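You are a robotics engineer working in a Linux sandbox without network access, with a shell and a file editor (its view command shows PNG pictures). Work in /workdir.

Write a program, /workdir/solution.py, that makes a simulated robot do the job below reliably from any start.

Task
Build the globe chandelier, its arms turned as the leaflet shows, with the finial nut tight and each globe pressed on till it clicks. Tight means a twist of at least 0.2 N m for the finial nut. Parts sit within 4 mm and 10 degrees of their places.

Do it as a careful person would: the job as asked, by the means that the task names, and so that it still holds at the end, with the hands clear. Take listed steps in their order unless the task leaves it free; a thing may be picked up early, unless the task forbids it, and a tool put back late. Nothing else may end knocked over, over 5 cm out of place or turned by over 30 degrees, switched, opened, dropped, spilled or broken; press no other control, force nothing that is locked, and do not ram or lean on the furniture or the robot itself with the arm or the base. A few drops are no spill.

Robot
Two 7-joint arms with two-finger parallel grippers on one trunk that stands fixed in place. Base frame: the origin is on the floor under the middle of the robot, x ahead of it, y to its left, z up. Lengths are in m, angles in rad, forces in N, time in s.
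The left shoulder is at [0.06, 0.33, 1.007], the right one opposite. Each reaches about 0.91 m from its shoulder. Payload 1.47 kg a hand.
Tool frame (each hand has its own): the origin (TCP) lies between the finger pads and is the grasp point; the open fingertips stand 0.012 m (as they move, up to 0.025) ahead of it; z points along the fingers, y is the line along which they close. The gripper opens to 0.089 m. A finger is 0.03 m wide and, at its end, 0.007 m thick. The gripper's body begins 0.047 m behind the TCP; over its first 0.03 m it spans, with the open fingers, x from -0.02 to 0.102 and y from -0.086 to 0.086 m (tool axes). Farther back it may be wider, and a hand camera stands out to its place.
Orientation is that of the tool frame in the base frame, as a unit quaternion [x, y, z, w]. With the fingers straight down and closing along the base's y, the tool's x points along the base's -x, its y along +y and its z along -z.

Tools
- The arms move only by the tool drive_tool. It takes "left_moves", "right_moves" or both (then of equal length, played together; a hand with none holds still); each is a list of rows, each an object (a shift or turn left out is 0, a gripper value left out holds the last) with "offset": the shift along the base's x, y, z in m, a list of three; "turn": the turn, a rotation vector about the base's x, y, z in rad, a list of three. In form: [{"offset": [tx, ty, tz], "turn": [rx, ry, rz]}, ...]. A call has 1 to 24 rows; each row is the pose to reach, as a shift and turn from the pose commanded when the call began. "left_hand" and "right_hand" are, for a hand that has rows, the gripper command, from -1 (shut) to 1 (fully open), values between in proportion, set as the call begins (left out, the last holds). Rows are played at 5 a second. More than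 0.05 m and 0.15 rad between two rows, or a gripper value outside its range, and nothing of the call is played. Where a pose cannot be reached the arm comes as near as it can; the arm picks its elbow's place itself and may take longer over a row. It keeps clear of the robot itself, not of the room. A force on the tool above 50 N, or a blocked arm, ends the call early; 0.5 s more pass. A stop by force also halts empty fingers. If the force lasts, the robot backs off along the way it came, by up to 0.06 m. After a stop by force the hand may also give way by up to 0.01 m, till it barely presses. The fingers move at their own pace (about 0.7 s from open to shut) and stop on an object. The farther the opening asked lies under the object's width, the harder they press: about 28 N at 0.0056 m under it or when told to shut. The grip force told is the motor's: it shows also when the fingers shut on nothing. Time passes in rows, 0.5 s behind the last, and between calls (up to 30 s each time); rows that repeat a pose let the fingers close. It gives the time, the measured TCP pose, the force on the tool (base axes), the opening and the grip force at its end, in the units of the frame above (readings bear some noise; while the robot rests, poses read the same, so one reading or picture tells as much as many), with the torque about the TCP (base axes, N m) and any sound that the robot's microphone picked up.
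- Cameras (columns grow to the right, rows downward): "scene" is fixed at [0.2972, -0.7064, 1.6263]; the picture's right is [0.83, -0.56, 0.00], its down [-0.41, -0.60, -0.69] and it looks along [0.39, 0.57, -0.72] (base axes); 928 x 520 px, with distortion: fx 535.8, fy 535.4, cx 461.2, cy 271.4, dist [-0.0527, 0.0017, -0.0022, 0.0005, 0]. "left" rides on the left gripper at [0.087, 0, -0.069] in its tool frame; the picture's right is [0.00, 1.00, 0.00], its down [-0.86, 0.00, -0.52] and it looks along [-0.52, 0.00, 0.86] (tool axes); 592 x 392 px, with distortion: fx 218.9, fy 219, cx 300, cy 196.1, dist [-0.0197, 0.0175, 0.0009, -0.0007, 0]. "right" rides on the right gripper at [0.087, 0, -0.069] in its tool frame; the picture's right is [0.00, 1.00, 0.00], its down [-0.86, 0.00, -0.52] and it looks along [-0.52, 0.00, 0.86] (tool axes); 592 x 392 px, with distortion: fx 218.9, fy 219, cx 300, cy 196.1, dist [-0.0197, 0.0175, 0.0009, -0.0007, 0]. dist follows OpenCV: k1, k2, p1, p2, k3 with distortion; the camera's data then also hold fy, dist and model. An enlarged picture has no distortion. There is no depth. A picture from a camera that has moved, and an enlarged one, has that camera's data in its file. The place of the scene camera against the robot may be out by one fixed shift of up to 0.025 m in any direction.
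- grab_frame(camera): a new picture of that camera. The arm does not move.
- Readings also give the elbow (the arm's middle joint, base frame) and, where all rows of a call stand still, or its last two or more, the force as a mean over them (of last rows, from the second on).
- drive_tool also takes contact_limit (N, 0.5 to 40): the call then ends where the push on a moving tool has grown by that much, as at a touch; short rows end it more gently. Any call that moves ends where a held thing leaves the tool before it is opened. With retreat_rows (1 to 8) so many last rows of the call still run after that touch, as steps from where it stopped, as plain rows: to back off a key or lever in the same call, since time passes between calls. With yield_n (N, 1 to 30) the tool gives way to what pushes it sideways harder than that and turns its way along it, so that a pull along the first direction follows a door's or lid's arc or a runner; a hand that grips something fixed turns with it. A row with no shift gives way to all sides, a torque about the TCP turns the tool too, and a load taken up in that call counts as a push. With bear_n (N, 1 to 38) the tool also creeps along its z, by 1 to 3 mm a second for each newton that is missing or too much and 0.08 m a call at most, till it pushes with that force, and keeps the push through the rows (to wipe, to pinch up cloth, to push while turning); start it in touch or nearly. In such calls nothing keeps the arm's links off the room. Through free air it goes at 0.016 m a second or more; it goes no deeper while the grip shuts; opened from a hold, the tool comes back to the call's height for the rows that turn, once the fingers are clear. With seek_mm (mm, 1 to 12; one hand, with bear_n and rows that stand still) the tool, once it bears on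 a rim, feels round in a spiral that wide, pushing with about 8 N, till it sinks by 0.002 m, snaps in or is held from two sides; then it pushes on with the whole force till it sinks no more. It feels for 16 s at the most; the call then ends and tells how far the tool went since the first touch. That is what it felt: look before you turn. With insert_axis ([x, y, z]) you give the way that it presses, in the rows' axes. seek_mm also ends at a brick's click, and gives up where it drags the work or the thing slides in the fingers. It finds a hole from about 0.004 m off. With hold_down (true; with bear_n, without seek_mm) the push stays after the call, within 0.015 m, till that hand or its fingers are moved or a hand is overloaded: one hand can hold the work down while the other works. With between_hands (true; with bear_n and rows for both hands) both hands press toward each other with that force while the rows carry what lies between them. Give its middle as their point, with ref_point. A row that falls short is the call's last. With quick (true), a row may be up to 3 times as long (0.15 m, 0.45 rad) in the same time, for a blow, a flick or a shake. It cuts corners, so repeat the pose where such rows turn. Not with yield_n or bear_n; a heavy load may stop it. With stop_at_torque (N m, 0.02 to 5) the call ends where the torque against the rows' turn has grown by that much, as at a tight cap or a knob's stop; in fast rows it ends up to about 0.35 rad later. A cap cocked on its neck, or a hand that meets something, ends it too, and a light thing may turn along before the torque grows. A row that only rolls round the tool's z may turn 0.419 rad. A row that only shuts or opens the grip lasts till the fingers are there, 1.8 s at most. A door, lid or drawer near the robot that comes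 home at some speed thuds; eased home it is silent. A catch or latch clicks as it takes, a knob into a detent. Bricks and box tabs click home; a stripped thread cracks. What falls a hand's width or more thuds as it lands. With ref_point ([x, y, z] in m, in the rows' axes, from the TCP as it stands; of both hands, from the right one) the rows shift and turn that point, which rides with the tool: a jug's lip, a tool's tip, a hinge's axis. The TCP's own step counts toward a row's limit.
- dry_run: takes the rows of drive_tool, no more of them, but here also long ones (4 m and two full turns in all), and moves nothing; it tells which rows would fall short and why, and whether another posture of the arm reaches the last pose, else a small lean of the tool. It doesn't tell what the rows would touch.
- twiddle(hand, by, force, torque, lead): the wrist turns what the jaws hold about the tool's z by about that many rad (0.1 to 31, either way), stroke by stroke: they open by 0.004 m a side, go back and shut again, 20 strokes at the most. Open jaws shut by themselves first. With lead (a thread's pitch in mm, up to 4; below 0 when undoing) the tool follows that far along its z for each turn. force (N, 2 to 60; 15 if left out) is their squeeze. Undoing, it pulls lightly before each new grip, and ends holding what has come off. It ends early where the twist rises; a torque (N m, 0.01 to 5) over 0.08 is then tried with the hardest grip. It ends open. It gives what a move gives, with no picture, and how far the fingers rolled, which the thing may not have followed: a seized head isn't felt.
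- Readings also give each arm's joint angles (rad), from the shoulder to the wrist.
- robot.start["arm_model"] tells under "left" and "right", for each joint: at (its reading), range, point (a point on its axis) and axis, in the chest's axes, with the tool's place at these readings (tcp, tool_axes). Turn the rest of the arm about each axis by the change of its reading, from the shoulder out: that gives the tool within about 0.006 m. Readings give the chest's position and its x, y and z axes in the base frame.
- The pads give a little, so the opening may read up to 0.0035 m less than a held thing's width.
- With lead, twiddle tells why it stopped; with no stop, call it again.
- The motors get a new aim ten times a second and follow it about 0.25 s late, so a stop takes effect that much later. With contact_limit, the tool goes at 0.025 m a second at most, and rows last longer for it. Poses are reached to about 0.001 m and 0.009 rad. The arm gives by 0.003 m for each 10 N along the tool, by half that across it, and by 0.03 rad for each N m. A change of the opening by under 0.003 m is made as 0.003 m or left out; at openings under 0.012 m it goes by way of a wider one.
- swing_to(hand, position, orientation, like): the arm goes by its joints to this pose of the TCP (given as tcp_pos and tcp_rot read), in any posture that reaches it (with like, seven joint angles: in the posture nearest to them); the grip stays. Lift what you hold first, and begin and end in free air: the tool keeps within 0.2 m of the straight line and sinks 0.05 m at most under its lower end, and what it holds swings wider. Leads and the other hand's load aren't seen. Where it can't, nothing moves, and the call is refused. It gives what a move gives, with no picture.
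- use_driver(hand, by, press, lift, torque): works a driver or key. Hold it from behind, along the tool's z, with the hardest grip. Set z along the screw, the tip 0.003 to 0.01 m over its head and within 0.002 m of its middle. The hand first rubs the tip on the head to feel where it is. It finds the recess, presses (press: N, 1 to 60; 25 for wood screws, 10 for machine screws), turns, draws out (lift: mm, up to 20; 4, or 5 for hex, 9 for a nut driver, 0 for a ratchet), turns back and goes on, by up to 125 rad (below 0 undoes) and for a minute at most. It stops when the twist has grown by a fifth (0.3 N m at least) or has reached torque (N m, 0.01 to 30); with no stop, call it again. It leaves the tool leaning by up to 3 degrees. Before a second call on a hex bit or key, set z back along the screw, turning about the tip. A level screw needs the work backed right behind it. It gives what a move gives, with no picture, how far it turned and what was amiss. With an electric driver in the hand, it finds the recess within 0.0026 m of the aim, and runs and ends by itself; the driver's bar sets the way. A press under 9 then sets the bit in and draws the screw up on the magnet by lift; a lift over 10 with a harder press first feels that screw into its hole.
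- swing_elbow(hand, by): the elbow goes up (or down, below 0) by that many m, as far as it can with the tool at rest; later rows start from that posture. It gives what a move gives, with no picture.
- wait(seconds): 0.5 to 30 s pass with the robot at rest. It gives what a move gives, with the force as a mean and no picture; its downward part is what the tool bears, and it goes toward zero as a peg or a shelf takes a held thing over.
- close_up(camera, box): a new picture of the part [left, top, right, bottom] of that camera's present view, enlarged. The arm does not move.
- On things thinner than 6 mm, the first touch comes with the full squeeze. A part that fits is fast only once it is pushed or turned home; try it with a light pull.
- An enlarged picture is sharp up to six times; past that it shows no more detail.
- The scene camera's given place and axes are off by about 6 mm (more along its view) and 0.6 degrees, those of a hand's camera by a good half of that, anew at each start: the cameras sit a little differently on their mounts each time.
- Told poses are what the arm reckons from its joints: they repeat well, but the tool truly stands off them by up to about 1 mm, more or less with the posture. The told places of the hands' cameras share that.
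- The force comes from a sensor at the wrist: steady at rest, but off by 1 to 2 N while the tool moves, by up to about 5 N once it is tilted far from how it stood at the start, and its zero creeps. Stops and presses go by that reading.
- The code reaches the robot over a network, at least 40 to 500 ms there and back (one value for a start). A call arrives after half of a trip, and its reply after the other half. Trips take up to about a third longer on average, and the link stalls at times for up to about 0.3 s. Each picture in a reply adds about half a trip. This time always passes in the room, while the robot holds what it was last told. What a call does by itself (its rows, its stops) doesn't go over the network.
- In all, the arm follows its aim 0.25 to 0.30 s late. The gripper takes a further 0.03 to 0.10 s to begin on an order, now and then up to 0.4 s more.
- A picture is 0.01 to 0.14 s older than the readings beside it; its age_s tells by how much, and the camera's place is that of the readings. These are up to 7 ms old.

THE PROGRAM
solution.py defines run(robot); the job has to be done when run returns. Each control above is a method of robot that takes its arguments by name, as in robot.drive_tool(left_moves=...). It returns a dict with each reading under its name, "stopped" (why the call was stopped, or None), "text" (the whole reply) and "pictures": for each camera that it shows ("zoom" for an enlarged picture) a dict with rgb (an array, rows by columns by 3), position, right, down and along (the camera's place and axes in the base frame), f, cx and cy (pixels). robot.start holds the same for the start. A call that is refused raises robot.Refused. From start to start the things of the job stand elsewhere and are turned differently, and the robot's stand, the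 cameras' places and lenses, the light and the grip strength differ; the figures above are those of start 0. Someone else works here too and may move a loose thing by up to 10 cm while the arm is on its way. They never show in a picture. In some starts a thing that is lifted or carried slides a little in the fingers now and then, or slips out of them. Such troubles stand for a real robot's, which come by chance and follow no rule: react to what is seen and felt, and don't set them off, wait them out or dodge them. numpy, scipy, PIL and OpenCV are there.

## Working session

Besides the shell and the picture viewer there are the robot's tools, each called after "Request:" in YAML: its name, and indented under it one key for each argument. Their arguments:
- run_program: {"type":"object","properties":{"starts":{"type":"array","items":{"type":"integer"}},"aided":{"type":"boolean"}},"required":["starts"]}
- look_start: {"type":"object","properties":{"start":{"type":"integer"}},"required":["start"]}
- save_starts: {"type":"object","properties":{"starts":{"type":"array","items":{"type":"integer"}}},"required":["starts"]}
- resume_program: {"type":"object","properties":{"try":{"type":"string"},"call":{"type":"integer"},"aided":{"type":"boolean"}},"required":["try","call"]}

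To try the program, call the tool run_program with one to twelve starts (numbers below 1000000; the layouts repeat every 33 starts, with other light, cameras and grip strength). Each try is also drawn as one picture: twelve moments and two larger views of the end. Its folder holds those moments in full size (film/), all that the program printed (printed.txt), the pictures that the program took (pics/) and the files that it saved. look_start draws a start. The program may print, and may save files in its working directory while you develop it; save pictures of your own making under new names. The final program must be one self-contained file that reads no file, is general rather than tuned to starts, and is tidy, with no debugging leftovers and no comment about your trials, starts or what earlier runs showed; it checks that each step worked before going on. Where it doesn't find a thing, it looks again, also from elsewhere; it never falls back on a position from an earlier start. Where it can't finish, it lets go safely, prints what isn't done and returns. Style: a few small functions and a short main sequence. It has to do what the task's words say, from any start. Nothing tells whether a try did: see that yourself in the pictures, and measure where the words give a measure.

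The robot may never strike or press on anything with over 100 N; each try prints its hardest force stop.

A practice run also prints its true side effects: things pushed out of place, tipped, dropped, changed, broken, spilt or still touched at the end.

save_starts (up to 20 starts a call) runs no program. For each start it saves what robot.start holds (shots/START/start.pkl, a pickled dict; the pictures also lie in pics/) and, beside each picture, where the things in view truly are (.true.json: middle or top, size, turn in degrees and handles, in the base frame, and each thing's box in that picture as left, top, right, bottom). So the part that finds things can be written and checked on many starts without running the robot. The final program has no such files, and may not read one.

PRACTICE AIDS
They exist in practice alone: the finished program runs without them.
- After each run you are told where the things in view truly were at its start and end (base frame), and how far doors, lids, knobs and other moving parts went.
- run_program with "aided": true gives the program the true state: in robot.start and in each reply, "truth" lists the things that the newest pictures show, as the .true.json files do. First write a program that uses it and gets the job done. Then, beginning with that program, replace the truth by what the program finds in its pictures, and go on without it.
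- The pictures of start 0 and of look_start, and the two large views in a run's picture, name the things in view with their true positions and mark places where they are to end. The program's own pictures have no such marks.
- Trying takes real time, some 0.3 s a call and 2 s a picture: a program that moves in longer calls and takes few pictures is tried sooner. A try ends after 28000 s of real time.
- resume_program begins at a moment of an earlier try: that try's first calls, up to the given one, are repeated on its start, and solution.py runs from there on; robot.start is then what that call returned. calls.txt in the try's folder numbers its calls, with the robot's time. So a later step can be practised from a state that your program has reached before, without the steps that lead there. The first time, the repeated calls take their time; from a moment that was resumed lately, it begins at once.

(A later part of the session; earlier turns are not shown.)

```bash
cd /workdir; cat src/c_hand.py
```

```text
# ---------------------------------------------------------------- the hands

CAMERA = pose((0.087, 0, -0.069), (0, -31 * DEG, 0)) @ pose(rotation=90 * DEG * UP)     # in the tool frame
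MOUNTING = np.repeat([0.003, 0.007], 3)         # usual errors of a camera's told place and axes
TRAVEL = 1.015                                  # height at which a hand and its load clear the chandelier
POSTURE = [-0.3, 0.3, 0.3, 1.9, 0.0, 1.4]       # joint angles from which an arm reaches all of the table


def tool_pose(position, yaw, lean=0.0):
    """Fingers down with the camera behind them, as seen along `yaw`; a lean points them ahead."""
    return pose(position, yaw * UP) @ pose(rotation=(0, np.pi - lean, 0))


def attitude(tool):
    """A tool's lean from upright (as a rotation vector) and its yaw."""
    lean = np.cross(-UP, tool[:3, 2])
    lean *= np.arctan2(norm(lean), -tool[2, 2]) / (norm(lean) + 1e-12)
    return lean, bearing(-turn(-lean) @ tool[:3, 0])


def backed(tool, distance):
    return tool @ pose((0, 0, -distance))


def clearance(tool, points):
    """How far the gripper's body and the wrist stay from the points as they come down to a pose."""
    x, y, z = moved(points, inv(tool)).T
    return min(np.max([low - x, x - 0.105, np.abs(y) - 0.086, z - end], axis=0).min()
               for low, end in ((-0.02, -0.047), (-0.075, -0.105)))


class Hand:
    def __init__(self, robot, side):
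        self.robot, self.side, self.sign = robot, side, 1 if side == "left" else -1
        self.shoulder = np.array([0.06, 0.33 * self.sign, 1.007])
        self.lens = robot.start["pictures"][side]
        self.fix = np.zeros(6)                  # of the camera's told place, see View
        self.doubt = MOUNTING                   # how far that fix may still be out
        self.load, self.hold = None, None       # the part in the fingers and its pose in the tool frame
        self.source = None                      # the tool pose at which that part was taken
        self.clicked = False                    # whether a click was heard since this was last cleared
        self.note(robot.start)

    def note(self, reply):
        position, rotation, self.force, self.gap, self.joints = (
            np.array(reply[f"{self.side}_{key}"])
            for key in ("tcp_pos", "tcp_rot", "contact_force", "finger_gap", "joint angles"))
        self.place = self.aim = pose(position, Rotation.from_quat(rotation).as_rotvec())
        self.clicked |= "snap" in reply["text"]
        return reply["stopped"]

    def call(self, control, **arguments):
        try:
            return getattr(self.robot, control)(**arguments)
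        except self.robot.Refused as refusal:
            raise Trouble(f"the {self.side} hand's order was refused: {refusal}") from None

    def order(self, control, **arguments):
        """Call a control that moves the hand.  Returns why it stopped early, if it did."""
        return self.note(self.call(control, **arguments))

    def drive(self, rows, **options):
        return self.order("drive_tool", **{f"{self.side}_moves": rows}, **options)

    def grip(self, opening):
        self.drive([{"offset": [0, 0, 0]}], **{f"{self.side}_hand": min(opening / 0.089, 1) * 2 - 1})

    def release(self, opening=0.089):
        self.grip(opening)
        self.load = None

    def holds(self):
        return self.load is not None and abs(self.gap - 2 * self.load.radius) < 0.004

    def nudge(self, height):
        """Raise the commanded pose by this much; against a firm thing that changes the push."""
        count = int(abs(height) / 0.01) + 1
        return self.drive([{"offset": [0, 0, height * (k + 1) / count]} for k in range(count)])

    def move(self, goal, step=0.035, spin=None, **options):
        """Go straight to a tool pose, turning the short way or by `spin`.  Returns why it stopped early."""
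        start, (lean, yaw), (end_lean, end_yaw) = self.aim[:3, 3], attitude(self.aim), attitude(goal)
        spin = wrap(end_yaw - yaw) if spin is None else spin
        way = goal[:3, 3] - start
        count = int(max(norm(way) / step, (abs(spin) + norm(end_lean - lean)) / 0.14)) + 1
        path = [(start + s * way, turn(lean + s * (end_lean - lean)) @ tool_pose(UP, yaw + s * spin)[:3, :3])
                for s in np.linspace(0, 1, count + 1)]
        for k in range(0, count, 22):
            origin, axes = path[k]
            rows = [{"offset": list(point - origin), "turn": list(Rotation.from_matrix(turned @ axes.T).as_rotvec())}
                    for point, turned in path[k + 1:k + 23]]
            stopped = self.drive(rows, **options)
            if stopped:
                return stopped
        if self.is_at(goal):        # rows count from the commanded pose, round which the readings scatter
            self.aim = 0.7 * goal + 0.3 * self.place
        return None

    def is_at(self, goal):
        return norm(self.place[:3, 3] - goal[:3, 3]) < 0.004 and norm(self.place[:3, :3] - goal[:3, :3]) < 0.05

    def go(self, goal, **options):
        stopped = self.move(goal, **options)
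        if stopped:
            raise Trouble(f"a move {stopped}")

    def distance(self, point):
        """Level distance from the shoulder."""
        return norm((point - self.shoulder)[..., :2], axis=-1)

    def twist(self, tool):
        """Roughly the wrist joint's angle at this pose, from its end stop."""
        return self.sign * (attitude(tool)[1] - bearing(tool[:3, 3] - self.shoulder))

    def aloft(self, tool, height=TRAVEL):
        """The pose above this one at travelling height, drawn in as far as the arm's reach needs."""
        high = raised(tool, max(height - tool[2, 3], 0))
        wrist = backed(high, 0.247)[:3, 3]
        excess = self.distance(wrist) - 0.076 - np.sqrt(0.635 ** 2 - (wrist - self.shoulder)[2] ** 2)
        return pose(-max(excess, 0) * heading(bearing(wrist - self.shoulder))) @ high

    def travel(self, goal, height=TRAVEL):
        """Go up, across and down to a pose, turning the way that keeps the wrist off its stop."""
        if self.place[2, 3] < height - 0.005:
            self.go(self.aloft(self.place, height))
        over, joint = self.aloft(goal, height), self.joints[6] + np.pi
        now = joint + wrap(self.twist(self.place) - joint)
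        then = (self.twist(goal) + 10 * DEG) % (2 * np.pi) - 10 * DEG
        short = wrap(attitude(goal)[1] - attitude(self.place)[1])
        if not self.is_at(over):
            self.go(over, spin=short + 2 * np.pi * round((self.sign * (then - now) - short) / (2 * np.pi)))
        if not self.is_at(over):
            self.swing(over)
        if not self.is_at(goal):
            self.go(goal)

    def swing(self, goal):
        self.order("swing_to", hand=self.side, position=list(goal[:3, 3]),
                   orientation=list(Rotation.from_matrix(goal[:3, :3]).as_quat()),
                   like=POSTURE + [wrap(self.twist(goal) - np.pi)])

    def park(self):
        """Get out of the other hand's way and set the elbow right, which drifts as the arm works."""
        rest = tool_pose((0.46, 0.36 * self.sign, 1.03), 45 * DEG * self.sign)
        self.travel(rest)
        if abs(self.joints[0]) > 0.3:
            self.swing(rest)

    def view(self, picture, blind):
        fingers = [moved(piece, self.place) for piece in finger_shape(self.gap)]
        return View(picture, self.fix, fingers + blind)

    def overview(self, blind):
        return self.view(self.call("grab_frame", camera=self.side)["pictures"][self.side], blind)

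    def close_ups(self, part, place, margin):
        """Enlarged pictures of a part's marks, as far as they lie in the camera's field."""
        lens, views, held = self.lens, [], []
        if self.load not in (None, part):
            held = [moved(piece, self.place @ self.hold) for piece in self.load.shape]
        for x, z, radius in part.marks:
            point = moved((x, 0, z), inv(self.place @ CAMERA) @ place)
            depth = max(point[2], 0.01)
            middle = point[:2] / depth * lens["f"] + (lens["cx"], lens["cy"])
            half = (radius + margin) * norm(point) / depth ** 2 * lens["f"] * np.array([1.4, 1])
            box = np.clip([middle - half, middle + half], 0, lens["rgb"].shape[1::-1]).astype(int)
            if point[2] > 0.03 and np.all(box[1] - box[0] > 0.8 * half):
                reply = self.call("close_up", camera=self.side, box=box.ravel().tolist())
                views.append(self.view(reply["pictures"]["zoom"], held))
        return views

    def fits(self, parts, place, span, spread):
        """Pose and match of each of some similar parts near `place`; for span and spread see `fit`."""
        views = self.close_ups(parts[0], place, max(span[:3]))
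        spread = np.append(np.pad(spread, (0, 6 - len(spread))), self.doubt)
        return [fit(views, part.shape, place, span, spread) for part in parts]

    def measure(self, part, place, span, spread):
        place, match = self.fits([part], place, span, spread)[0]
        if match < MATCH:
            raise Trouble(f"the {part.name} is not where it should be")
        return place
```

```bash
cd /workdir; cat src/d_steps.py
```

```text
# ---------------------------------------------------------------- the chandelier

SPOT = pose((0.57, -0.05, TABLE), 100 * DEG * UP)     # where both hands reach it; x along the long arm


class Chandelier:
    """The stem's pose and the parts that are on it, each with its pose on the stem."""

    def __init__(self):
        self.place, self.parts = None, []
        self.clicked = set()        # numbers of the globes that have clicked home

    def globes(self):
        return [self.place @ seat for part, seat in self.parts if part is GLOBE]

    def model(self, whole=False):
        """The stem with all that is on it, or only with the hubs, sleeves and nut."""
        stacked = STACK[:len(self.parts)]
        top = max([0.06] + [seat[2, 3] + part.height for part, seat in stacked])
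        added = [moved(piece, seat) for part, seat in (self.parts if whole else stacked)
                 for piece in (hub_shape() if part.reach and not whole else part.shape)]
        return replace(STEM, shape=stem_shape(top * 1000) + added, play=(0, 12 * DEG))

    def pieces(self):
        return [] if self.place is None else [moved(piece, self.place) for piece in self.model(whole=True).shape]

    def undone(self):
        missing = [f"putting on the {part.name}" for part, _ in (STACK + GLOBES)[len(self.parts):]]
        return missing + [f"pressing on globe {k + 1}" for k in range(len(GLOBES)) if k not in self.clicked]

    def stands_at(self, place):
        self.place = pose((*place[:2, 3], TABLE), bearing(place[:3, 0]) * UP)

    def sight(self, hand, part, seat):
        """Measure where a part's seat is, as this hand sees it from here."""
        if part is GLOBE:
            socket = raised(self.place @ seat, -SOCKET.height)
            return raised(hand.measure(SOCKET, socket, (0.015, 0.015), (0.01, 0.01, 0.001)), SOCKET.height)
        stem = hand.measure(self.model(), self.place, (0.008, 0.008), (0.003, 0.003, 0.0007, 0, 0, 1.5 * DEG))
        self.stands_at(stem)
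        return stem @ seat


# ---------------------------------------------------------------- finding and picking up

def lookouts(hand, part):
    """Tool poses from which to look over the table, the most promising first."""
    stands = [(0.6, 0.33, 20), (0.6, 0.04, 0), (0.6, 0, 50), (0.6, 0.5, 45), (0.62, 0.33, 110), (0.55, 0.3, 180)]
    return [tool_pose((x, y * hand.sign, 1.03), yaw * DEG * hand.sign) for x, y, yaw in stands[part is STEM:]]


def leeway(part, slack):
    """The span and the spread for fitting a part that stands within `slack` of a guess."""
    height, yaw = part.play
    return (slack, slack, height, 0, 0, yaw), (slack, slack, height + 0.0015, 0, 0, 3 * yaw)


def locate(hand, part, guess, slack):
    return hand.measure(part, guess, *leeway(part, slack))


def sightings(hand, part, chandelier):
    """Look about for a loose part.  Yields match, pose, roll and overview for each thing that may be it."""
    rolls = (0, 90, -90, 180) if part.reach else (0,)
    for lookout in lookouts(hand, part):
        hand.travel(lookout)
        view = hand.overview(chandelier.pieces())
        guesses = spot(view, part)
        if part is GLOBE:       # first those that the finished arms would overhang
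            guesses.sort(key=lambda guess: norm((guess - chandelier.place)[:2, 3]))
        for guess in guesses:
            places, matches = zip(*hand.fits([lying(part, roll) for roll in rolls], guess, *leeway(part, 0.018)))
            best = np.argmax(matches)
            yield matches[best], places[best], rolls[best], view


def find(hand, part, chandelier):
    """A loose part's pose, its roll (see `lying`) and a map of the room round it."""
    found, best = None, LIKELY
    hand.release()
    for match, place, roll, view in sightings(hand, part, chandelier):
        if match > best:
            found, best = (place, roll, room_plan(view, lying(part, roll), place)), match
        if best > SURE:
            break
    if found is None:
        raise Trouble(f"the {part.name} is nowhere to be seen")
    return found


def grip_pose(part, place, lean=0.0):
    """The tool pose that holds a part; the camera lies on the side of the part's -x."""
    x, z = part.grip
    return backed(place @ tool_pose((x, 0, z - 0.012 + 0.011 * abs(np.sin(lean))), 0, lean), 0.012)


def turned_for_room(part, place, yaws, room, chandelier):
    """The pose of a round part, turned to the first of the yaws that leaves the gripper most room."""
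    faces = part.opening / 2 + np.array([0.004, 0.014])
    fingers = block((-0.015, 0, 0.015), (*-faces, *faces), (0,))
    obstacles = np.vstack(chandelier.pieces())

    def freedom(option):
        return (np.minimum(room_at(room, moved(fingers, option)), 0.02).mean()
                + min(clearance(grip_pose(part, option), obstacles), 0.01))

    return max((pose(place[:3, 3], yaw * UP) for yaw in yaws), key=freedom)


def way_out(part, place, chandelier):
    """The level shift that takes a part out from under the chandelier."""
    above = KDTree(np.vstack(chandelier.pieces())[:, :2])
    away = heading(bearing((place - chandelier.place)[:3, 3]))
    points = moved(np.vstack(part.shape), place)
    for distance in np.arange(0, 0.06, 0.005):
        if above.query((points + distance * away)[:, :2])[0].min() > 0.012:
            return distance * away
    return np.zeros(3)


def take(hand, part, place, chandelier, lean=0.0):
    """Come down on a part, shut the fingers on it and lift it clear."""
    hand.release(part.opening)
    hand.travel(pose(0.02 * place[:3, 0]) @ backed(grip_pose(part, place, lean), 0.08))
    place = locate(hand, part, place, 0.008)
    grasp = grip_pose(part, place, lean)
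    hand.grip(2 * part.radius + 0.011)      # narrow, to get past whatever lies beside it
    hand.go(backed(grasp, 0.05))
    if not hand.move(grasp, contact_limit=5):
        hand.grip(0)
        hand.load, hand.hold = part, inv(hand.place) @ place
        hand.source = pose(way_out(part, place, chandelier) * bool(part.reach)) @ hand.place
    for height in (0.006, 0.08):
        if hand.holds():
            hand.move(raised(hand.source, height), step=0.015)
    if not hand.holds():
        hand.release(part.opening)
        hand.go(backed(grasp, 0.08))
        raise Trouble(f"the {part.name} is not in the fingers")


def set_down(hand, tool, height=TRAVEL):
    """Carry the held part at this height to a tool pose at which it stands on the table, and let go."""
    hand.travel(raised(tool, 0.03), height)
    hand.move(raised(tool, -0.003), step=0.003, contact_limit=3)
    hand.release(hand.load.opening)
    hand.go(backed(hand.place, 0.08))


def way_to_room(hand, place, points, room, chandelier):
    """The shift from a place to one within reach where the points that go with it have room."""
    spots = PLAN[..., None, :] + (points - place[:3, 3]) * (1, 1, 0)
    clear = np.minimum(room_at(room, spots).min(-1), 0.055)
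    cramped = np.maximum(0.32 - norm(spots - chandelier.place[:3, 3], axis=-1).min(-1), 0) * (len(points) > 1)
    cost = norm(PLAN - place[:3, 3], axis=-1) - 20 * clear + 3 * cramped + 10 * (hand.distance(PLAN) > 0.67)
    return PLAN.reshape(-1, 3)[cost.argmin()] - place[:3, 3]


def fetch(hand, part, place, roll, room, chandelier):
    """Bring a part to a free place within reach of an upright grip.

    An arm that has fallen over is set down leaning, so that it tips back by a quarter turn.
    """
    if part.reach:
        part, place = lying(part, -roll), place @ pose(rotation=np.pi * UP)
        points = moved(block(np.linspace(-1, 1, 15) * part.reach, (0,), (0,)), place)
    else:
        yaws = bearing(hand.shoulder - place[:3, 3]) + np.array([0, -20, 20, -40, 40]) * DEG
        place, points = turned_for_room(part, place, yaws, room, chandelier), place[None, :3, 3]
    take(hand, part, place, chandelier, -30 * DEG)
    middle = hand.hold @ pose(part.height / 2 * UP)
    tool = hand.source @ middle @ pose(rotation=(np.sign(roll) * 45 * DEG, 0, 0)) @ inv(middle)
    if roll:        # the gripper's body then comes close to the table
        points = np.vstack([points, moved([(0, 0, -0.08), (0, 0, -0.16)], tool)])
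    set_down(hand, pose(way_to_room(hand, place, points, room, chandelier)) @ tool, hand.place[2, 3])


def ways_to_grip(part, place, room, chandelier):
    """Poses that the part may be taken to have for a grip, as it looks the same in each; the best first."""
    if part.reach:
        ends = (place, place @ pose(rotation=np.pi * UP))
        return [end for end in ends if clearance(grip_pose(part, end), np.vstack(chandelier.pieces())) > 0]
    yaws = (90, 60, 30) if part is GLOBE else (-90, -75, -60, -45, -30, 90, 75, 60, 45, 30)
    return [turned_for_room(part, place, np.array(yaws) * DEG, room, chandelier)]


def pick_up(hand, part, chandelier):
    """Find a part and take it upright, fetching it first if it lies far out or has fallen over."""
    for _ in range(4):
        place, roll, room = find(hand, part, chandelier)
        for option in ways_to_grip(part, place, room, chandelier):
            if not roll and hand.distance(grip_pose(part, option)[:3, 3]) < 0.7:
                return take(hand, part, option, chandelier)
        fetch(hand, part, place, roll, room, chandelier)
    raise Trouble(f"the {part.name} is out of reach")


# ---------------------------------------------------------------- the stem

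def drag(hand, goal, unloaded):
    """Slide what the hand grips over the table while bearing 9 N of its weight."""
    lift = 0.0
    while unloaded - hand.force[2] < 9 and lift < 0.015:
        hand.nudge(0.0015)
        lift += 0.0015
    hand.move(raised(goal, hand.place[2, 3] - goal[2, 3]), step=0.008)
    hand.nudge(-lift)


def bring_stem(hand, chandelier):
    """Slide the stem, which is too heavy to lift, to where both hands reach all of it."""
    stem = find(hand, STEM, chandelier)[0]
    stem = pose(stem[:3, 3], (wrap(bearing(stem[:3, 0]) - 85 * DEG, 60 * DEG) + 85 * DEG) * UP)
    by_flats = tool_pose(0.11 * UP, -90 * DEG, 50 * DEG)
    hand.release(STEM.opening)
    hand.travel(backed(stem @ by_flats, 0.1))
    grasp = hand.measure(STEM, stem, (0.008, 0.008, 0.008), (0.008, 0.008, 0.004, 0, 0, 15 * DEG)) @ by_flats
    hand.go(backed(grasp, 0.06))
    unloaded = hand.force[2]
    if not hand.move(grasp, contact_limit=6):
        hand.grip(0)
    if abs(hand.gap - 0.0145) < 0.003:
        drag(hand, SPOT @ by_flats, unloaded)
    hand.release(STEM.opening)
    hand.go(backed(hand.place, 0.08))
    stem = locate(hand, chandelier.model(), SPOT, 0.018)
    if norm((stem - SPOT)[:2, 3]) > 0.018:
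        raise Trouble("the stem has not come all the way")
    chandelier.stands_at(stem)


def all_round(hand, stem):
    """Four tool poses above the stem that differ by a roll of the wrist alone."""
    outward = bearing(stem[:3, 3] - hand.shoulder)
    position = stem[:3, 3] + (TRAVEL - TABLE) * UP - 0.04 * heading(outward)
    return [tool_pose(position, outward + twist * DEG * hand.sign) for twist in (45, 135, 225, 315)]


def survey(hand, chandelier):
    """Find the chandelier anew, as it may have been moved."""
    hand.release()
    for lookout in all_round(hand, chandelier.place) + lookouts(hand, STEM):
        hand.travel(raised(lookout, 0.015))
        guesses = [pose(guess[:3, 3] - chandelier.place[:3, 3]) for guess in spot(hand.overview([]), STEM)]
        for shift in [pose()] + guesses:
            with suppress(Trouble):
                return chandelier.stands_at(locate(hand, chandelier.model(True), shift @ chandelier.place, 0.025))
    raise Trouble("the stem is nowhere to be seen")


def calibrate(hand, chandelier):
    """Find how the camera sits on the hand by rolling the wrist above the bare stem."""
    stem, views, shifts = chandelier.place, [], []
    hand.release()
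    for lookout in all_round(hand, stem):
        hand.travel(lookout)
        pair = hand.close_ups(STEM, stem, 0.01)
        shifts.append(fit(pair, STEM.shape, stem, (0.018, 0.018), (0.012, 0.012))[0][:3, 3] - stem[:3, 3])
        views += pair
    stem = pose(np.mean(shifts, 0)) @ stem      # the camera's errors cancel over the four rolls
    spread = (0.005, 0.005, 0, 0.003, 0.003, 0.1, *hand.doubt)
    x = search(views, STEM.shape, stem, (0, 0, 0, 0, 0, 0, 0.01, 0.01))
    x, _ = refine(views, STEM.shape[:1], stem, x, spread, (10, 6, 3))
    x, matches = refine(views, STEM.shape, stem, x, spread, (8, 5, 3, 2, 1.5, 1.5))
    if np.percentile(matches, 30) < SURE:
        raise Trouble("the stem is not where it stood")
    hand.fix, hand.doubt = hand.fix + x[6:], np.zeros(6)
    chandelier.stands_at(stem @ pose(x[:3], x[3:6]))
    hand.park()


# ---------------------------------------------------------------- mounting the parts

def check_hold(hand):
    """Measure how the part sits in the fingers, where it may have slid and, if it is an arm, sagged."""
    part, swivel = hand.load, 0 if hand.load is GLOBE else DEG
    span = (0.005, 0, 0.006, 0, 2 * DEG) if part.reach else (0.005, 0.002, 0.006)
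    spread = (0.003, 0.0007, 0.003, 0.5 * swivel, 3 * swivel, 0.5 * DEG if part.reach else 0)
    pivot, best, best_match = pose((part.grip[0], 0, 0.006)), None, MATCH
    views = hand.close_ups(part, hand.place @ hand.hold, 0.012)
    for sag in (0, 3, -3, 6, 9) if part.reach else (0,):
        guess = hand.place @ hand.hold @ pivot @ pose(rotation=(0, sag * DEG, 0)) @ inv(pivot)
        place, match = fit(views, part.shape, guess, span, spread)
        if match > best_match:
            best, best_match = place, match
    if best is None or not hand.holds():
        raise Trouble(f"the {part.name} does not sit right in the fingers")
    hand.hold = inv(hand.place) @ best


def look_past_load(hand, hover):
    """Carry the part near its hovering pose, to where it doesn't hide what lies under that."""
    tool = hover @ inv(hand.hold)
    yaw = attitude(tool)[1]
    sides = (0.045, -0.045) if hand.load.reach else (0,)
    spots = [hover[:3, 3] + 0.03 * heading(yaw) + side * heading(yaw + np.pi / 2) for side in sides]
    hand.travel(tool_pose((*min(spots, key=hand.distance)[:2], tool[2, 3] + 0.012), yaw))


def ease(hand, hover, push):
    """Set the held part level again, as it may have sagged, and give way to a sideways push on it."""
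    with suppress(Trouble):
        check_hold(hand)
    foot = (hand.aim @ hand.hold)[:3, 3] + np.clip(push * 0.0005, -0.001, 0.001) * (1, 1, 0)
    hand.move(pose(foot - hover[:3, 3]) @ hover @ inv(hand.hold))


def lower(hand, hover, depth):
    """Lower the held part from its hovering pose onto its peg, easing it where it catches."""
    part, sunk, stalls = hand.load, 0.0, 0
    hand.go(hover @ inv(hand.hold))
    unloaded = hand.force
    while sunk < depth - 0.002 and stalls < (4 if sunk < depth - 0.008 else 1) and hand.holds():
        if stalls:
            ease(hand, hover, hand.force - unloaded)
        before = (hover - hand.place @ hand.hold)[2, 3]
        hand.move(raised(hand.aim, before - depth), step=0.004, contact_limit=6)
        sunk = (hover - hand.place @ hand.hold)[2, 3]
        stalls = stalls + 1 if sunk < before + 0.0015 else 0
    # A part that resists a light pull is on its peg, and a harder pull would lift the chandelier.
    if sunk < part.entry and not hand.move(raised(hand.aim, sunk), step=0.002, contact_limit=5):
        raise Trouble(f"the {part.name} did not go on")


def start_thread(hand):
    """Turn the nut back and then on under a light push, and try with a light pull whether it has caught."""
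    middle = (hand.place @ hand.hold - hand.place)[:3, 3]
    angles = np.append(np.arange(0.3, 1, 0.3), np.arange(0.6, -3.1, -0.3))
    hand.drive([{"turn": [0, 0, angle]} for angle in angles], ref_point=list(middle), bear_n=3)
    height = hand.place[2, 3]
    hand.nudge(0.006)
    if hand.place[2, 3] - height > 0.002 or not hand.holds():
        raise Trouble("the finial nut has not caught its thread")
    hand.nudge(-0.004)


def tighten(hand):
    """Screw the nut down till the twist rises well over 0.2 N m; less is asked as long as the fingers slip."""
    axis = hand.place[:2, 3]
    for torque in (0.33, 0.33, 0.33, 0.29, 0.26, 0.24, 0.24, 0.24):
        stopped = hand.order("twiddle", hand=hand.side, by=31, force=15, torque=torque, lead=1.25)
        if stopped and "torque" in stopped:
            print(f"The finial nut is tight at {torque} N m.")
            return
        if hand.gap < 2 * NUT.radius - 0.004:
            break
        hand.move(tool_pose((*axis, hand.place[2, 3]), attitude(hand.place)[1]))
    raise Trouble("the finial nut does not get tight")


def put_on(hand, chandelier, part, seat):
    """Bring the held part down on its seat and let go."""
    rise = 0.022 if part is GLOBE else 0.195 - seat[2, 3]       # 5 mm above the peg or the stem's tip
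    hand.clicked = False
    look_past_load(hand, raised(chandelier.place @ seat, rise))
    hover = raised(chandelier.sight(hand, part, seat), rise)
    check_hold(hand)
    lower(hand, hover, min(rise + 0.002, part.stroke))
    if part is NUT:
        start_thread(hand)
        tighten(hand)
    hand.release(part.opening)


def seen_on_seat(hand, chandelier, part, seat):
    """Look, from two sides if need be, whether the part is on its seat; if so, note that."""
    place, yaw = chandelier.place @ seat, 4 * DEG if part.reach else 0
    slack = 0.014 if part is GLOBE else 0.002
    span, spread = (slack, 0 if yaw else slack, 0.006, 0, 0, yaw), (slack, slack, 0.005, 0, 0, yaw)
    for roll in (0, 40 * DEG):
        with suppress(Trouble):
            hand.travel(hand.aloft(raised(grip_pose(part, place), 0.07) @ pose(rotation=-roll * hand.sign * UP)))
            found = hand.measure(part, place, span, spread)
            if abs(found[2, 3] - place[2, 3]) < (0.008 if part is GLOBE else 0.0035):
                chandelier.parts.append((part, inv(chandelier.place) @ raised(found, place[2, 3] - found[2, 3])))
                return True
    return False


def mount(hand, chandelier, part, seat):
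    """Put a part on the chandelier; one that is lost on the way is looked for again."""
    if part is GLOBE and abs(wrap(hand.twist(grip_pose(part, chandelier.place @ seat)))) < 25 * DEG:
        seat = seat @ pose(rotation=45 * DEG * hand.sign * UP)      # keeps the wrist off its stop
    if not hand.holds():
        pick_up(hand, part, chandelier)
    try:
        put_on(hand, chandelier, part, seat)
    except Trouble:
        if hand.holds() or part is NUT or norm((hand.place - chandelier.place @ seat)[:2, 3]) > 0.15:
            raise
        hand.release(part.opening)      # it left the fingers, maybe onto its peg
    if not seen_on_seat(hand, chandelier, part, seat):
        survey(hand, chandelier)
        if not seen_on_seat(hand, chandelier, part, seat):
            raise Trouble(f"the {part.name} is not on its seat")
    if part is GLOBE and hand.clicked:
        chandelier.clicked.add(len(chandelier.globes()) - 1)
    hand.park()


# ---------------------------------------------------------------- pressing the globes on

def touch_globe(hand, globe):
    """Rest the shut fingertips on top of a globe."""
    on_top = tool_pose((GLOBE.height + 0.025) * UP, 0)
    hand.release(0)
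    hand.travel(raised(globe @ on_top, 0.02))
    tool = hand.measure(GLOBE, globe, (0.016, 0.016, 0.006), (0.014, 0.014, 0.005)) @ on_top
    hand.go(raised(tool, 0.01))
    if not hand.move(raised(tool, -0.008), step=0.002, contact_limit=3):
        raise Trouble("there is no globe under the fingers")


def press_globe(hand, chandelier, number):
    """Push on the globe under the fingertips till it clicks, then ease off to a light push."""
    rest, height, pushed = hand.force[2], hand.place[2, 3], 0.0
    hand.clicked = number in chandelier.clicked
    for _ in range(25):
        if hand.clicked or hand.force[2] - rest > 38 or height - hand.place[2, 3] > 0.006:
            break
        stopped = hand.nudge(-0.002)
        pushed = 0.0 if stopped else pushed + 0.002
    hand.nudge(pushed - 0.006)
    if not hand.clicked:
        raise Trouble(f"globe {number + 1} does not click")
    chandelier.clicked.add(number)


def press_pair(right, chandelier, left):
    """Press on the long arm's globes; each hand holds its end down, or the chandelier would tip."""
    try:
        for hand, globe in zip((left, right), chandelier.globes()):
            touch_globe(hand, globe)
        left.nudge(-0.004)
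        press_globe(right, chandelier, 1)
        press_globe(left, chandelier, 0)
    finally:
        for hand in (left, right):
            hand.nudge(0.02)
        left.park()


def press_single(hand, chandelier, number):
    if number not in chandelier.clicked:
        touch_globe(hand, chandelier.globes()[number])
        press_globe(hand, chandelier, number)
        hand.nudge(0.015)


# ---------------------------------------------------------------- the job

def stand_clear(hand, keep_load=False):
    """Put back what the hand holds, unless it is to keep it, and park it."""
    if hand.holds() and not keep_load:
        set_down(hand, hand.source)
    elif hand.load and not hand.holds():
        hand.release(hand.load.opening)
    hand.park()


def persist(step, hand, chandelier, *arguments):
    """Try a step several times; after every second failure, put the part back and look at things afresh."""
    for attempt in range(7):
        try:
            return step(hand, chandelier, *arguments)
        except Trouble as trouble:
            print(f"Trying again: {trouble}.")
            with suppress(Trouble):
                stand_clear(hand, keep_load=attempt % 2 == 0)
                if attempt % 2 and chandelier.place is not None:
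                    survey(hand, chandelier)
    return step(hand, chandelier, *arguments)


def run(robot):
    left, right, chandelier = Hand(robot, "left"), Hand(robot, "right"), Chandelier()
    try:
        for hand in (right, left):
            hand.park()
        persist(bring_stem, left, chandelier)
        for hand in (left, right):
            persist(calibrate, hand, chandelier)
        for part, seat in STACK + GLOBES:
            persist(mount, left if part.reach else right, chandelier, part, seat)
        persist(press_pair, right, chandelier, left)
        for number in range(2, len(GLOBES)):
            persist(press_single, right, chandelier, number)
        print("The chandelier is built, and every globe has clicked.")
    except Trouble as trouble:
        print(f"Stopped: {trouble}. Not done: {', '.join(chandelier.undone())}.")
    for hand in (left, right):
        with suppress(Trouble):
            stand_clear(hand)
```

```bash
cd /workdir; ls dev; cat dev/t_stem.py; cat dev/build.sh; cat dev/wrap.py; cat dev/e12.py; cat dev/e11.py
```

```text
build.sh
dims.py
e1.py
e10.py
e11.py
e12.py
e2.py
e3.py
e4.py
e5.py
e6.py
e7.py
e8.py
e9.py
endpics.py
last.sh
leaf.py
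lg.sh
lib0.py
margins.py
mont.py
pv.py
refit.py
rf.py
slips.py
solution_026.py
src_014
src_017
src_019
src_021
src_023
src_025
src_026
src_028
t_cal.py
t_doubt.py
t_lie.py
t_lie2.py
t_q.py
t_stem.py
t_stem2.py
t_z.py
tol.py
vis.py
vt.py
wrap.py
import sys, glob, json, importlib.util, numpy as np, cv2
sys.path.insert(0, 'dev'); import vis
spec = importlib.util.spec_from_file_location('S', 'solution.py'); S = importlib.util.module_from_spec(spec); sys.modules['S'] = S; spec.loader.exec_module(S)
np.set_printoptions(precision=4, suppress=True, linewidth=200)
def view(f, gap=0.089):
    c = vis.load(f); cam = np.eye(4); cam[:3, :3] = np.array([c['right'], c['down'], c['along']]).T; cam[:3, 3] = c['position']
    tool = cam @ np.linalg.inv(S.CAMERA)
    return S.View(c, np.zeros(6), [S.moved(p, tool) for p in S.finger_shape(gap)])
def draw(v, shape, place, x):
    here, n, _ = S.traced(v, shape, place, x); im = v.rgb.copy()
    for p in here: cv2.circle(im, tuple(p.round().astype(int)), 1, (255, 0, 255), -1)
    return im
if __name__ == '__main__':
    p = 'runs/027_start123456/pics/'; out = []
    for o, a, b in (('008', '009', '010'), ('123', '124', '125')):
        g = S.spot(view(p + o + '_left'), S.STEM); print([q[:3, 3] for q in g])
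        vs = [view(p + a + '_zoom'), view(p + b + '_zoom')]
        span, spread = S.leeway(S.STEM, 0.018); spread = np.append(np.pad(spread, (0, 6 - len(spread))), S.MOUNTING)
        x0 = S.search(vs, S.STEM.shape, g[0], span); x, m = S.refine(vs, S.STEM.shape, g[0], x0, spread)
        print(x0[:6], x, m)
        out.append(vis.hcat([draw(v, S.STEM.shape, g[0], y) for y in (x0, x) for v in vs]))
    vis.save('/tmp/o.png', np.vstack([out[0][:, :1192], out[0][:, 1192:]]))
#!/bin/bash
# build.sh [dev]
cd /workdir; cat src/*.py > solution.py; [ "$1" = dev ] && cat dev/wrap.py >> solution.py; python -m py_compile solution.py && wc -l solution.py


# ---- development wrapper
import builtins, pickle, time as _time, sys as _sys, traceback as _tb
np.set_printoptions(precision=4, suppress=True, linewidth=250)
_log = open('log.txt', 'w'); _fits = open('fits.pkl', 'wb'); _st = {'n': 0, 't': 0, 'truth': []}
def _L(*a): builtins.print('%d %.0fs' % (_st['n'], _st['t']), *a, file=_log, flush=True)
def print(*a):
    _L('PRINT', *a); builtins.print('%d %.0fs' % (_st['n'], _st['t']), *[('%.4f' % x if isinstance(x, float) else str(x)[:90]) for x in a])
def _txt(p):
    r = Rotation.from_matrix(p[:3, :3]); y = bearing(p[:3, 0]); l = np.degrees(Rotation.from_matrix(turn(-y * UP) @ p[:3, :3]).as_rotvec())
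    return '(%.4f %.4f %.4f y%.1f r%.1f p%.1f)' % (*p[:3, 3], y / DEG, l[0], l[1])
class _Proxy:
    def __init__(s, r): s._r = r; s.start = r.start; s.Refused = r.Refused
    def __getattr__(s, name):
        f = getattr(s._r, name)
        def call(**k):
            _st['n'] += 1
            try: r = f(**k)
            except s.Refused as e: _L('REFUSED', name, e); raise
            _st['t'] = r.get('time_s', _st['t'])
            if r.get('pictures'):
                _st['truth'] = r.get('truth', [])
                for p in r['pictures'].values(): p['id'] = _st['n']
            else:
                h = k.get('hand') or ('left' if 'left_moves' in k else 'right'); c = _sys._getframe(1); cs = []
                while c and c.f_code.co_name not in ('persist', 'run'):
                    if c.f_code.co_name not in ('call', 'order', 'drive', 'move', 'go', 'nudge'): cs.append(c.f_code.co_name)
                    c = c.f_back
                T = pose(r[h + '_tcp_pos'], Rotation.from_quat(r[h + '_tcp_rot']).as_rotvec()); l, y = attitude(T)
                ex = {a: b for a, b in r.items() if not a.startswith(('left_', 'right_', 'chest', 'text', 'truth', 'pictures', 'time_s', 'stopped', 'arm_model')) and 'joints allow' not in a}
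                _L(' ', h[0], '<'.join(cs[:2]), T[:3, 3], 'y%.0f l%.1f' % (y / DEG, norm(l) / DEG), 'F', r[h + '_contact_force'], 'T', r[h + '_ft_torque'], 'g', r[h + '_finger_gap'], 'q %.1f %.1f %.1f' % tuple(np.array(r[h + '_joint angles'])[[0, 1, 6]]),
                   ('STOP ' + r['stopped'][:130]) if r['stopped'] else '', str(ex)[:260] if ex else '')
            return r
        return call
_fit, _refine, _spot, _run = fit, refine, spot, run
def _dump(kind, views, *a):
    pickle.dump((kind, [({k: v for k, v in w.picture.items() if k != 'rgb'}, w.fix, cv2.imencode('.png', w.hidden)[1]) for w in views], *a), _fits); _fits.flush()
def fit(views, shape, place, span, spread):
    out = _fit(views, shape, place, span, spread); p, q = out; c = _sys._getframe(1); part = c.f_locals.get('part', STEM)
    if 'parts' in c.f_locals: part = c.f_locals['parts'][0]
    while c.f_code.co_name in ('measure', 'locate', 'fits', '<listcomp>'): c = c.f_back
    who = c.f_code.co_name.replace('sightings', 'find'); key = {'long arm': 'long', 'medium arm': 'medium', 'short arm': 'short', 'finial nut': 'nut'}.get(part.name, part.name)
    _dump('fit', views, (part.name, who), [p.astype('f') for p in shape], place, span, spread, out)
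    ts = [t for t in _st['truth'] if key in t['name']]; tr = ''
    if ts:
        t = min(ts, key=lambda t: norm(np.array(t['centre']) - p[:3, 3])); tr = 'truth %s z%.3f y%.0f t%s' % (t['centre'][:2], t['foot_top_z'][0], t['yaw'], t['tilt'])
    _L('FIT', who, part.name, [v.picture['id'] for v in views], _txt(p), 'q%.2f' % q, 'FAIL' if q < MATCH else '', 'd', ((inv(place) @ p)[:3, 3] * 1000).round(1), tr); return out
def refine(views, shape, place, x, spread, widths=(5, 3, 2, 1.5, 1.5)):
    out = _refine(views, shape, place, x, spread, widths)
    if _sys._getframe(1).f_code.co_name == 'calibrate':
        _dump('cal', views, ('stem', 'cal'), [p.astype('f') for p in shape], place, x, spread, out)
        _L('CAL', [v.picture['id'] for v in views][:1], (out[0] * np.tile(np.repeat([1000, 1 / DEG], 3), 2)).round(2), np.round(out[1], 2))
    return out
def spot(view, part):
    out = _spot(view, part); _dump('spot', [view], (part.name, 'spot'), out); _L('SPOT', part.name, ['%.3f %.3f %.0f' % (*p[:2, 3], bearing(p[:3, 0]) / DEG) for p in out]); return out
def run(robot):
    try: _run(_Proxy(robot))
    except Exception: _L(_tb.format_exc()); raise


_run0 = run
def run(robot):
    class Now:
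        def __init__(s, r): s.r, s.start, s.Refused = r, dict(r.start), r.Refused
        def __getattr__(s, name):
            def call(**k):
                out = getattr(s.r, name)(**k)
                s.start.update({a: b for a, b in out.items() if a.startswith(('left_', 'right_'))})
                return out
            return call
    robot = Now(robot)
    left, right = Hand(robot, "left"), Hand(robot, "right")
    right.park(); left.park()
    left.travel(lookouts(left, STEM)[1])
    part = STEM
    for guess in spot(left.overview([]), STEM)[:1]:
        place, match = left.fits([STEM], guess, *leeway(STEM, 0.018))[0]
        _L('EXP new lookout', _txt(place), 'q%.2f' % match)
    left.park()
    _run0(robot)
    for side in ("left", "right"):
        hand = Hand(robot, side)
        hand.release()
        hand.travel(lookouts(hand, GLOBE)[2])
        _L('EXP at lookout', side, hand.is_at(lookouts(hand, GLOBE)[2]))
        hand.overview([])
        hand.park()


# ---- experiment: let arms fall on their side and take them again
def run(robot):
    left, right, chandelier = Hand(robot, "left"), Hand(robot, "right"), Chandelier()
    for hand in (right, left):
        hand.park()
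    persist(bring_stem, left, chandelier)
    persist(calibrate, left, chandelier)
    rng = np.random.default_rng(int(robot.start['pictures']['left']['rgb'].sum()))

    def get(part):
        for attempt in range(4):
            try:
                pick_up(left, part, chandelier); check_hold(left); _L('EXP taken', part.name, attempt); return True
            except Trouble as t:
                _L('EXP failed', part.name, attempt, t)
                with suppress(Trouble): stand_clear(left)

    def show(part, what):
        left.release(); left.travel(lookouts(left, MEDIUM)[0]); left.overview([])
        _L('EXP', what, [(t['name'][:5], t['centre'], t['yaw'], t['tilt']) for t in _st['truth'] if part.name[:4] in t['name']])

    for part, rounds in ((MEDIUM, 2), (SHORT, 1), (LONG, 1)):
        if not get(part): return show(part, 'lost')
        for k in range(rounds):
            side = rng.choice([-1, 1])
            at = pose((rng.uniform(.66, .74), rng.uniform(.5, .53) if part is MEDIUM else left.source[1, 3] + .02 * side, 0.83), rng.uniform(-15, 15) * DEG * UP)
            with suppress(Trouble):
                left.travel(at @ pose(rotation=(side * 68 * DEG, 0, 0)) @ inv(left.hold), 0.9)
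                left.release(0.03); left.go(backed(left.place, 0.06))
            show(part, 'dropped')
            if not get(part): return show(part, 'lost')
        stand_clear(left)
    print('done')
```

```bash
cd /workdir; cp dev/solution_026.py solution.py; ls runs/028_start912003 runs/028_start912003/pics | head -60; cat runs/028_start912003/printed.txt | head -30
```

```text
runs/028_start912003:
calls.txt
film
film.png
fits.pkl
log.txt
pics
printed.txt
solution.py

runs/028_start912003/pics:
000_left.json
000_left.png
000_right.json
000_right.png
000_scene.json
000_scene.png
008_left.json
008_left.png
009_zoom.json
009_zoom.png
010_zoom.json
010_zoom.png
015_left.json
015_left.png
016_zoom.json
016_zoom.png
018_zoom.json
018_zoom.png
023_zoom.json
023_zoom.png
024_zoom.json
024_zoom.png
042_zoom.json
042_zoom.png
043_zoom.json
043_zoom.png
048_zoom.json
048_zoom.png
049_zoom.json
049_zoom.png
051_zoom.json
051_zoom.png
052_zoom.json
052_zoom.png
055_zoom.json
055_zoom.png
056_zoom.json
056_zoom.png
058_zoom.json
058_zoom.png
059_zoom.json
059_zoom.png
067_zoom.json
067_zoom.png
068_zoom.json
068_zoom.png
071_zoom.json
071_zoom.png
072_zoom.json
77 118s Trying again: the long arm is not where it should be.
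149 188s Trying again: the long arm is nowhere to be seen.
223 269s Trying again: the long arm is nowhere to be seen.
294 340s Trying again: the long arm is nowhere to be seen.
368 421s Trying again: the long arm is nowhere to be seen.
445 504s Trying again: the long arm is not where it should be.
522 586s Trying again: the long arm is nowhere to be seen.
595 667s Stopped: the long arm is nowhere to be seen. Not done: putting on the long arm, putting on
```

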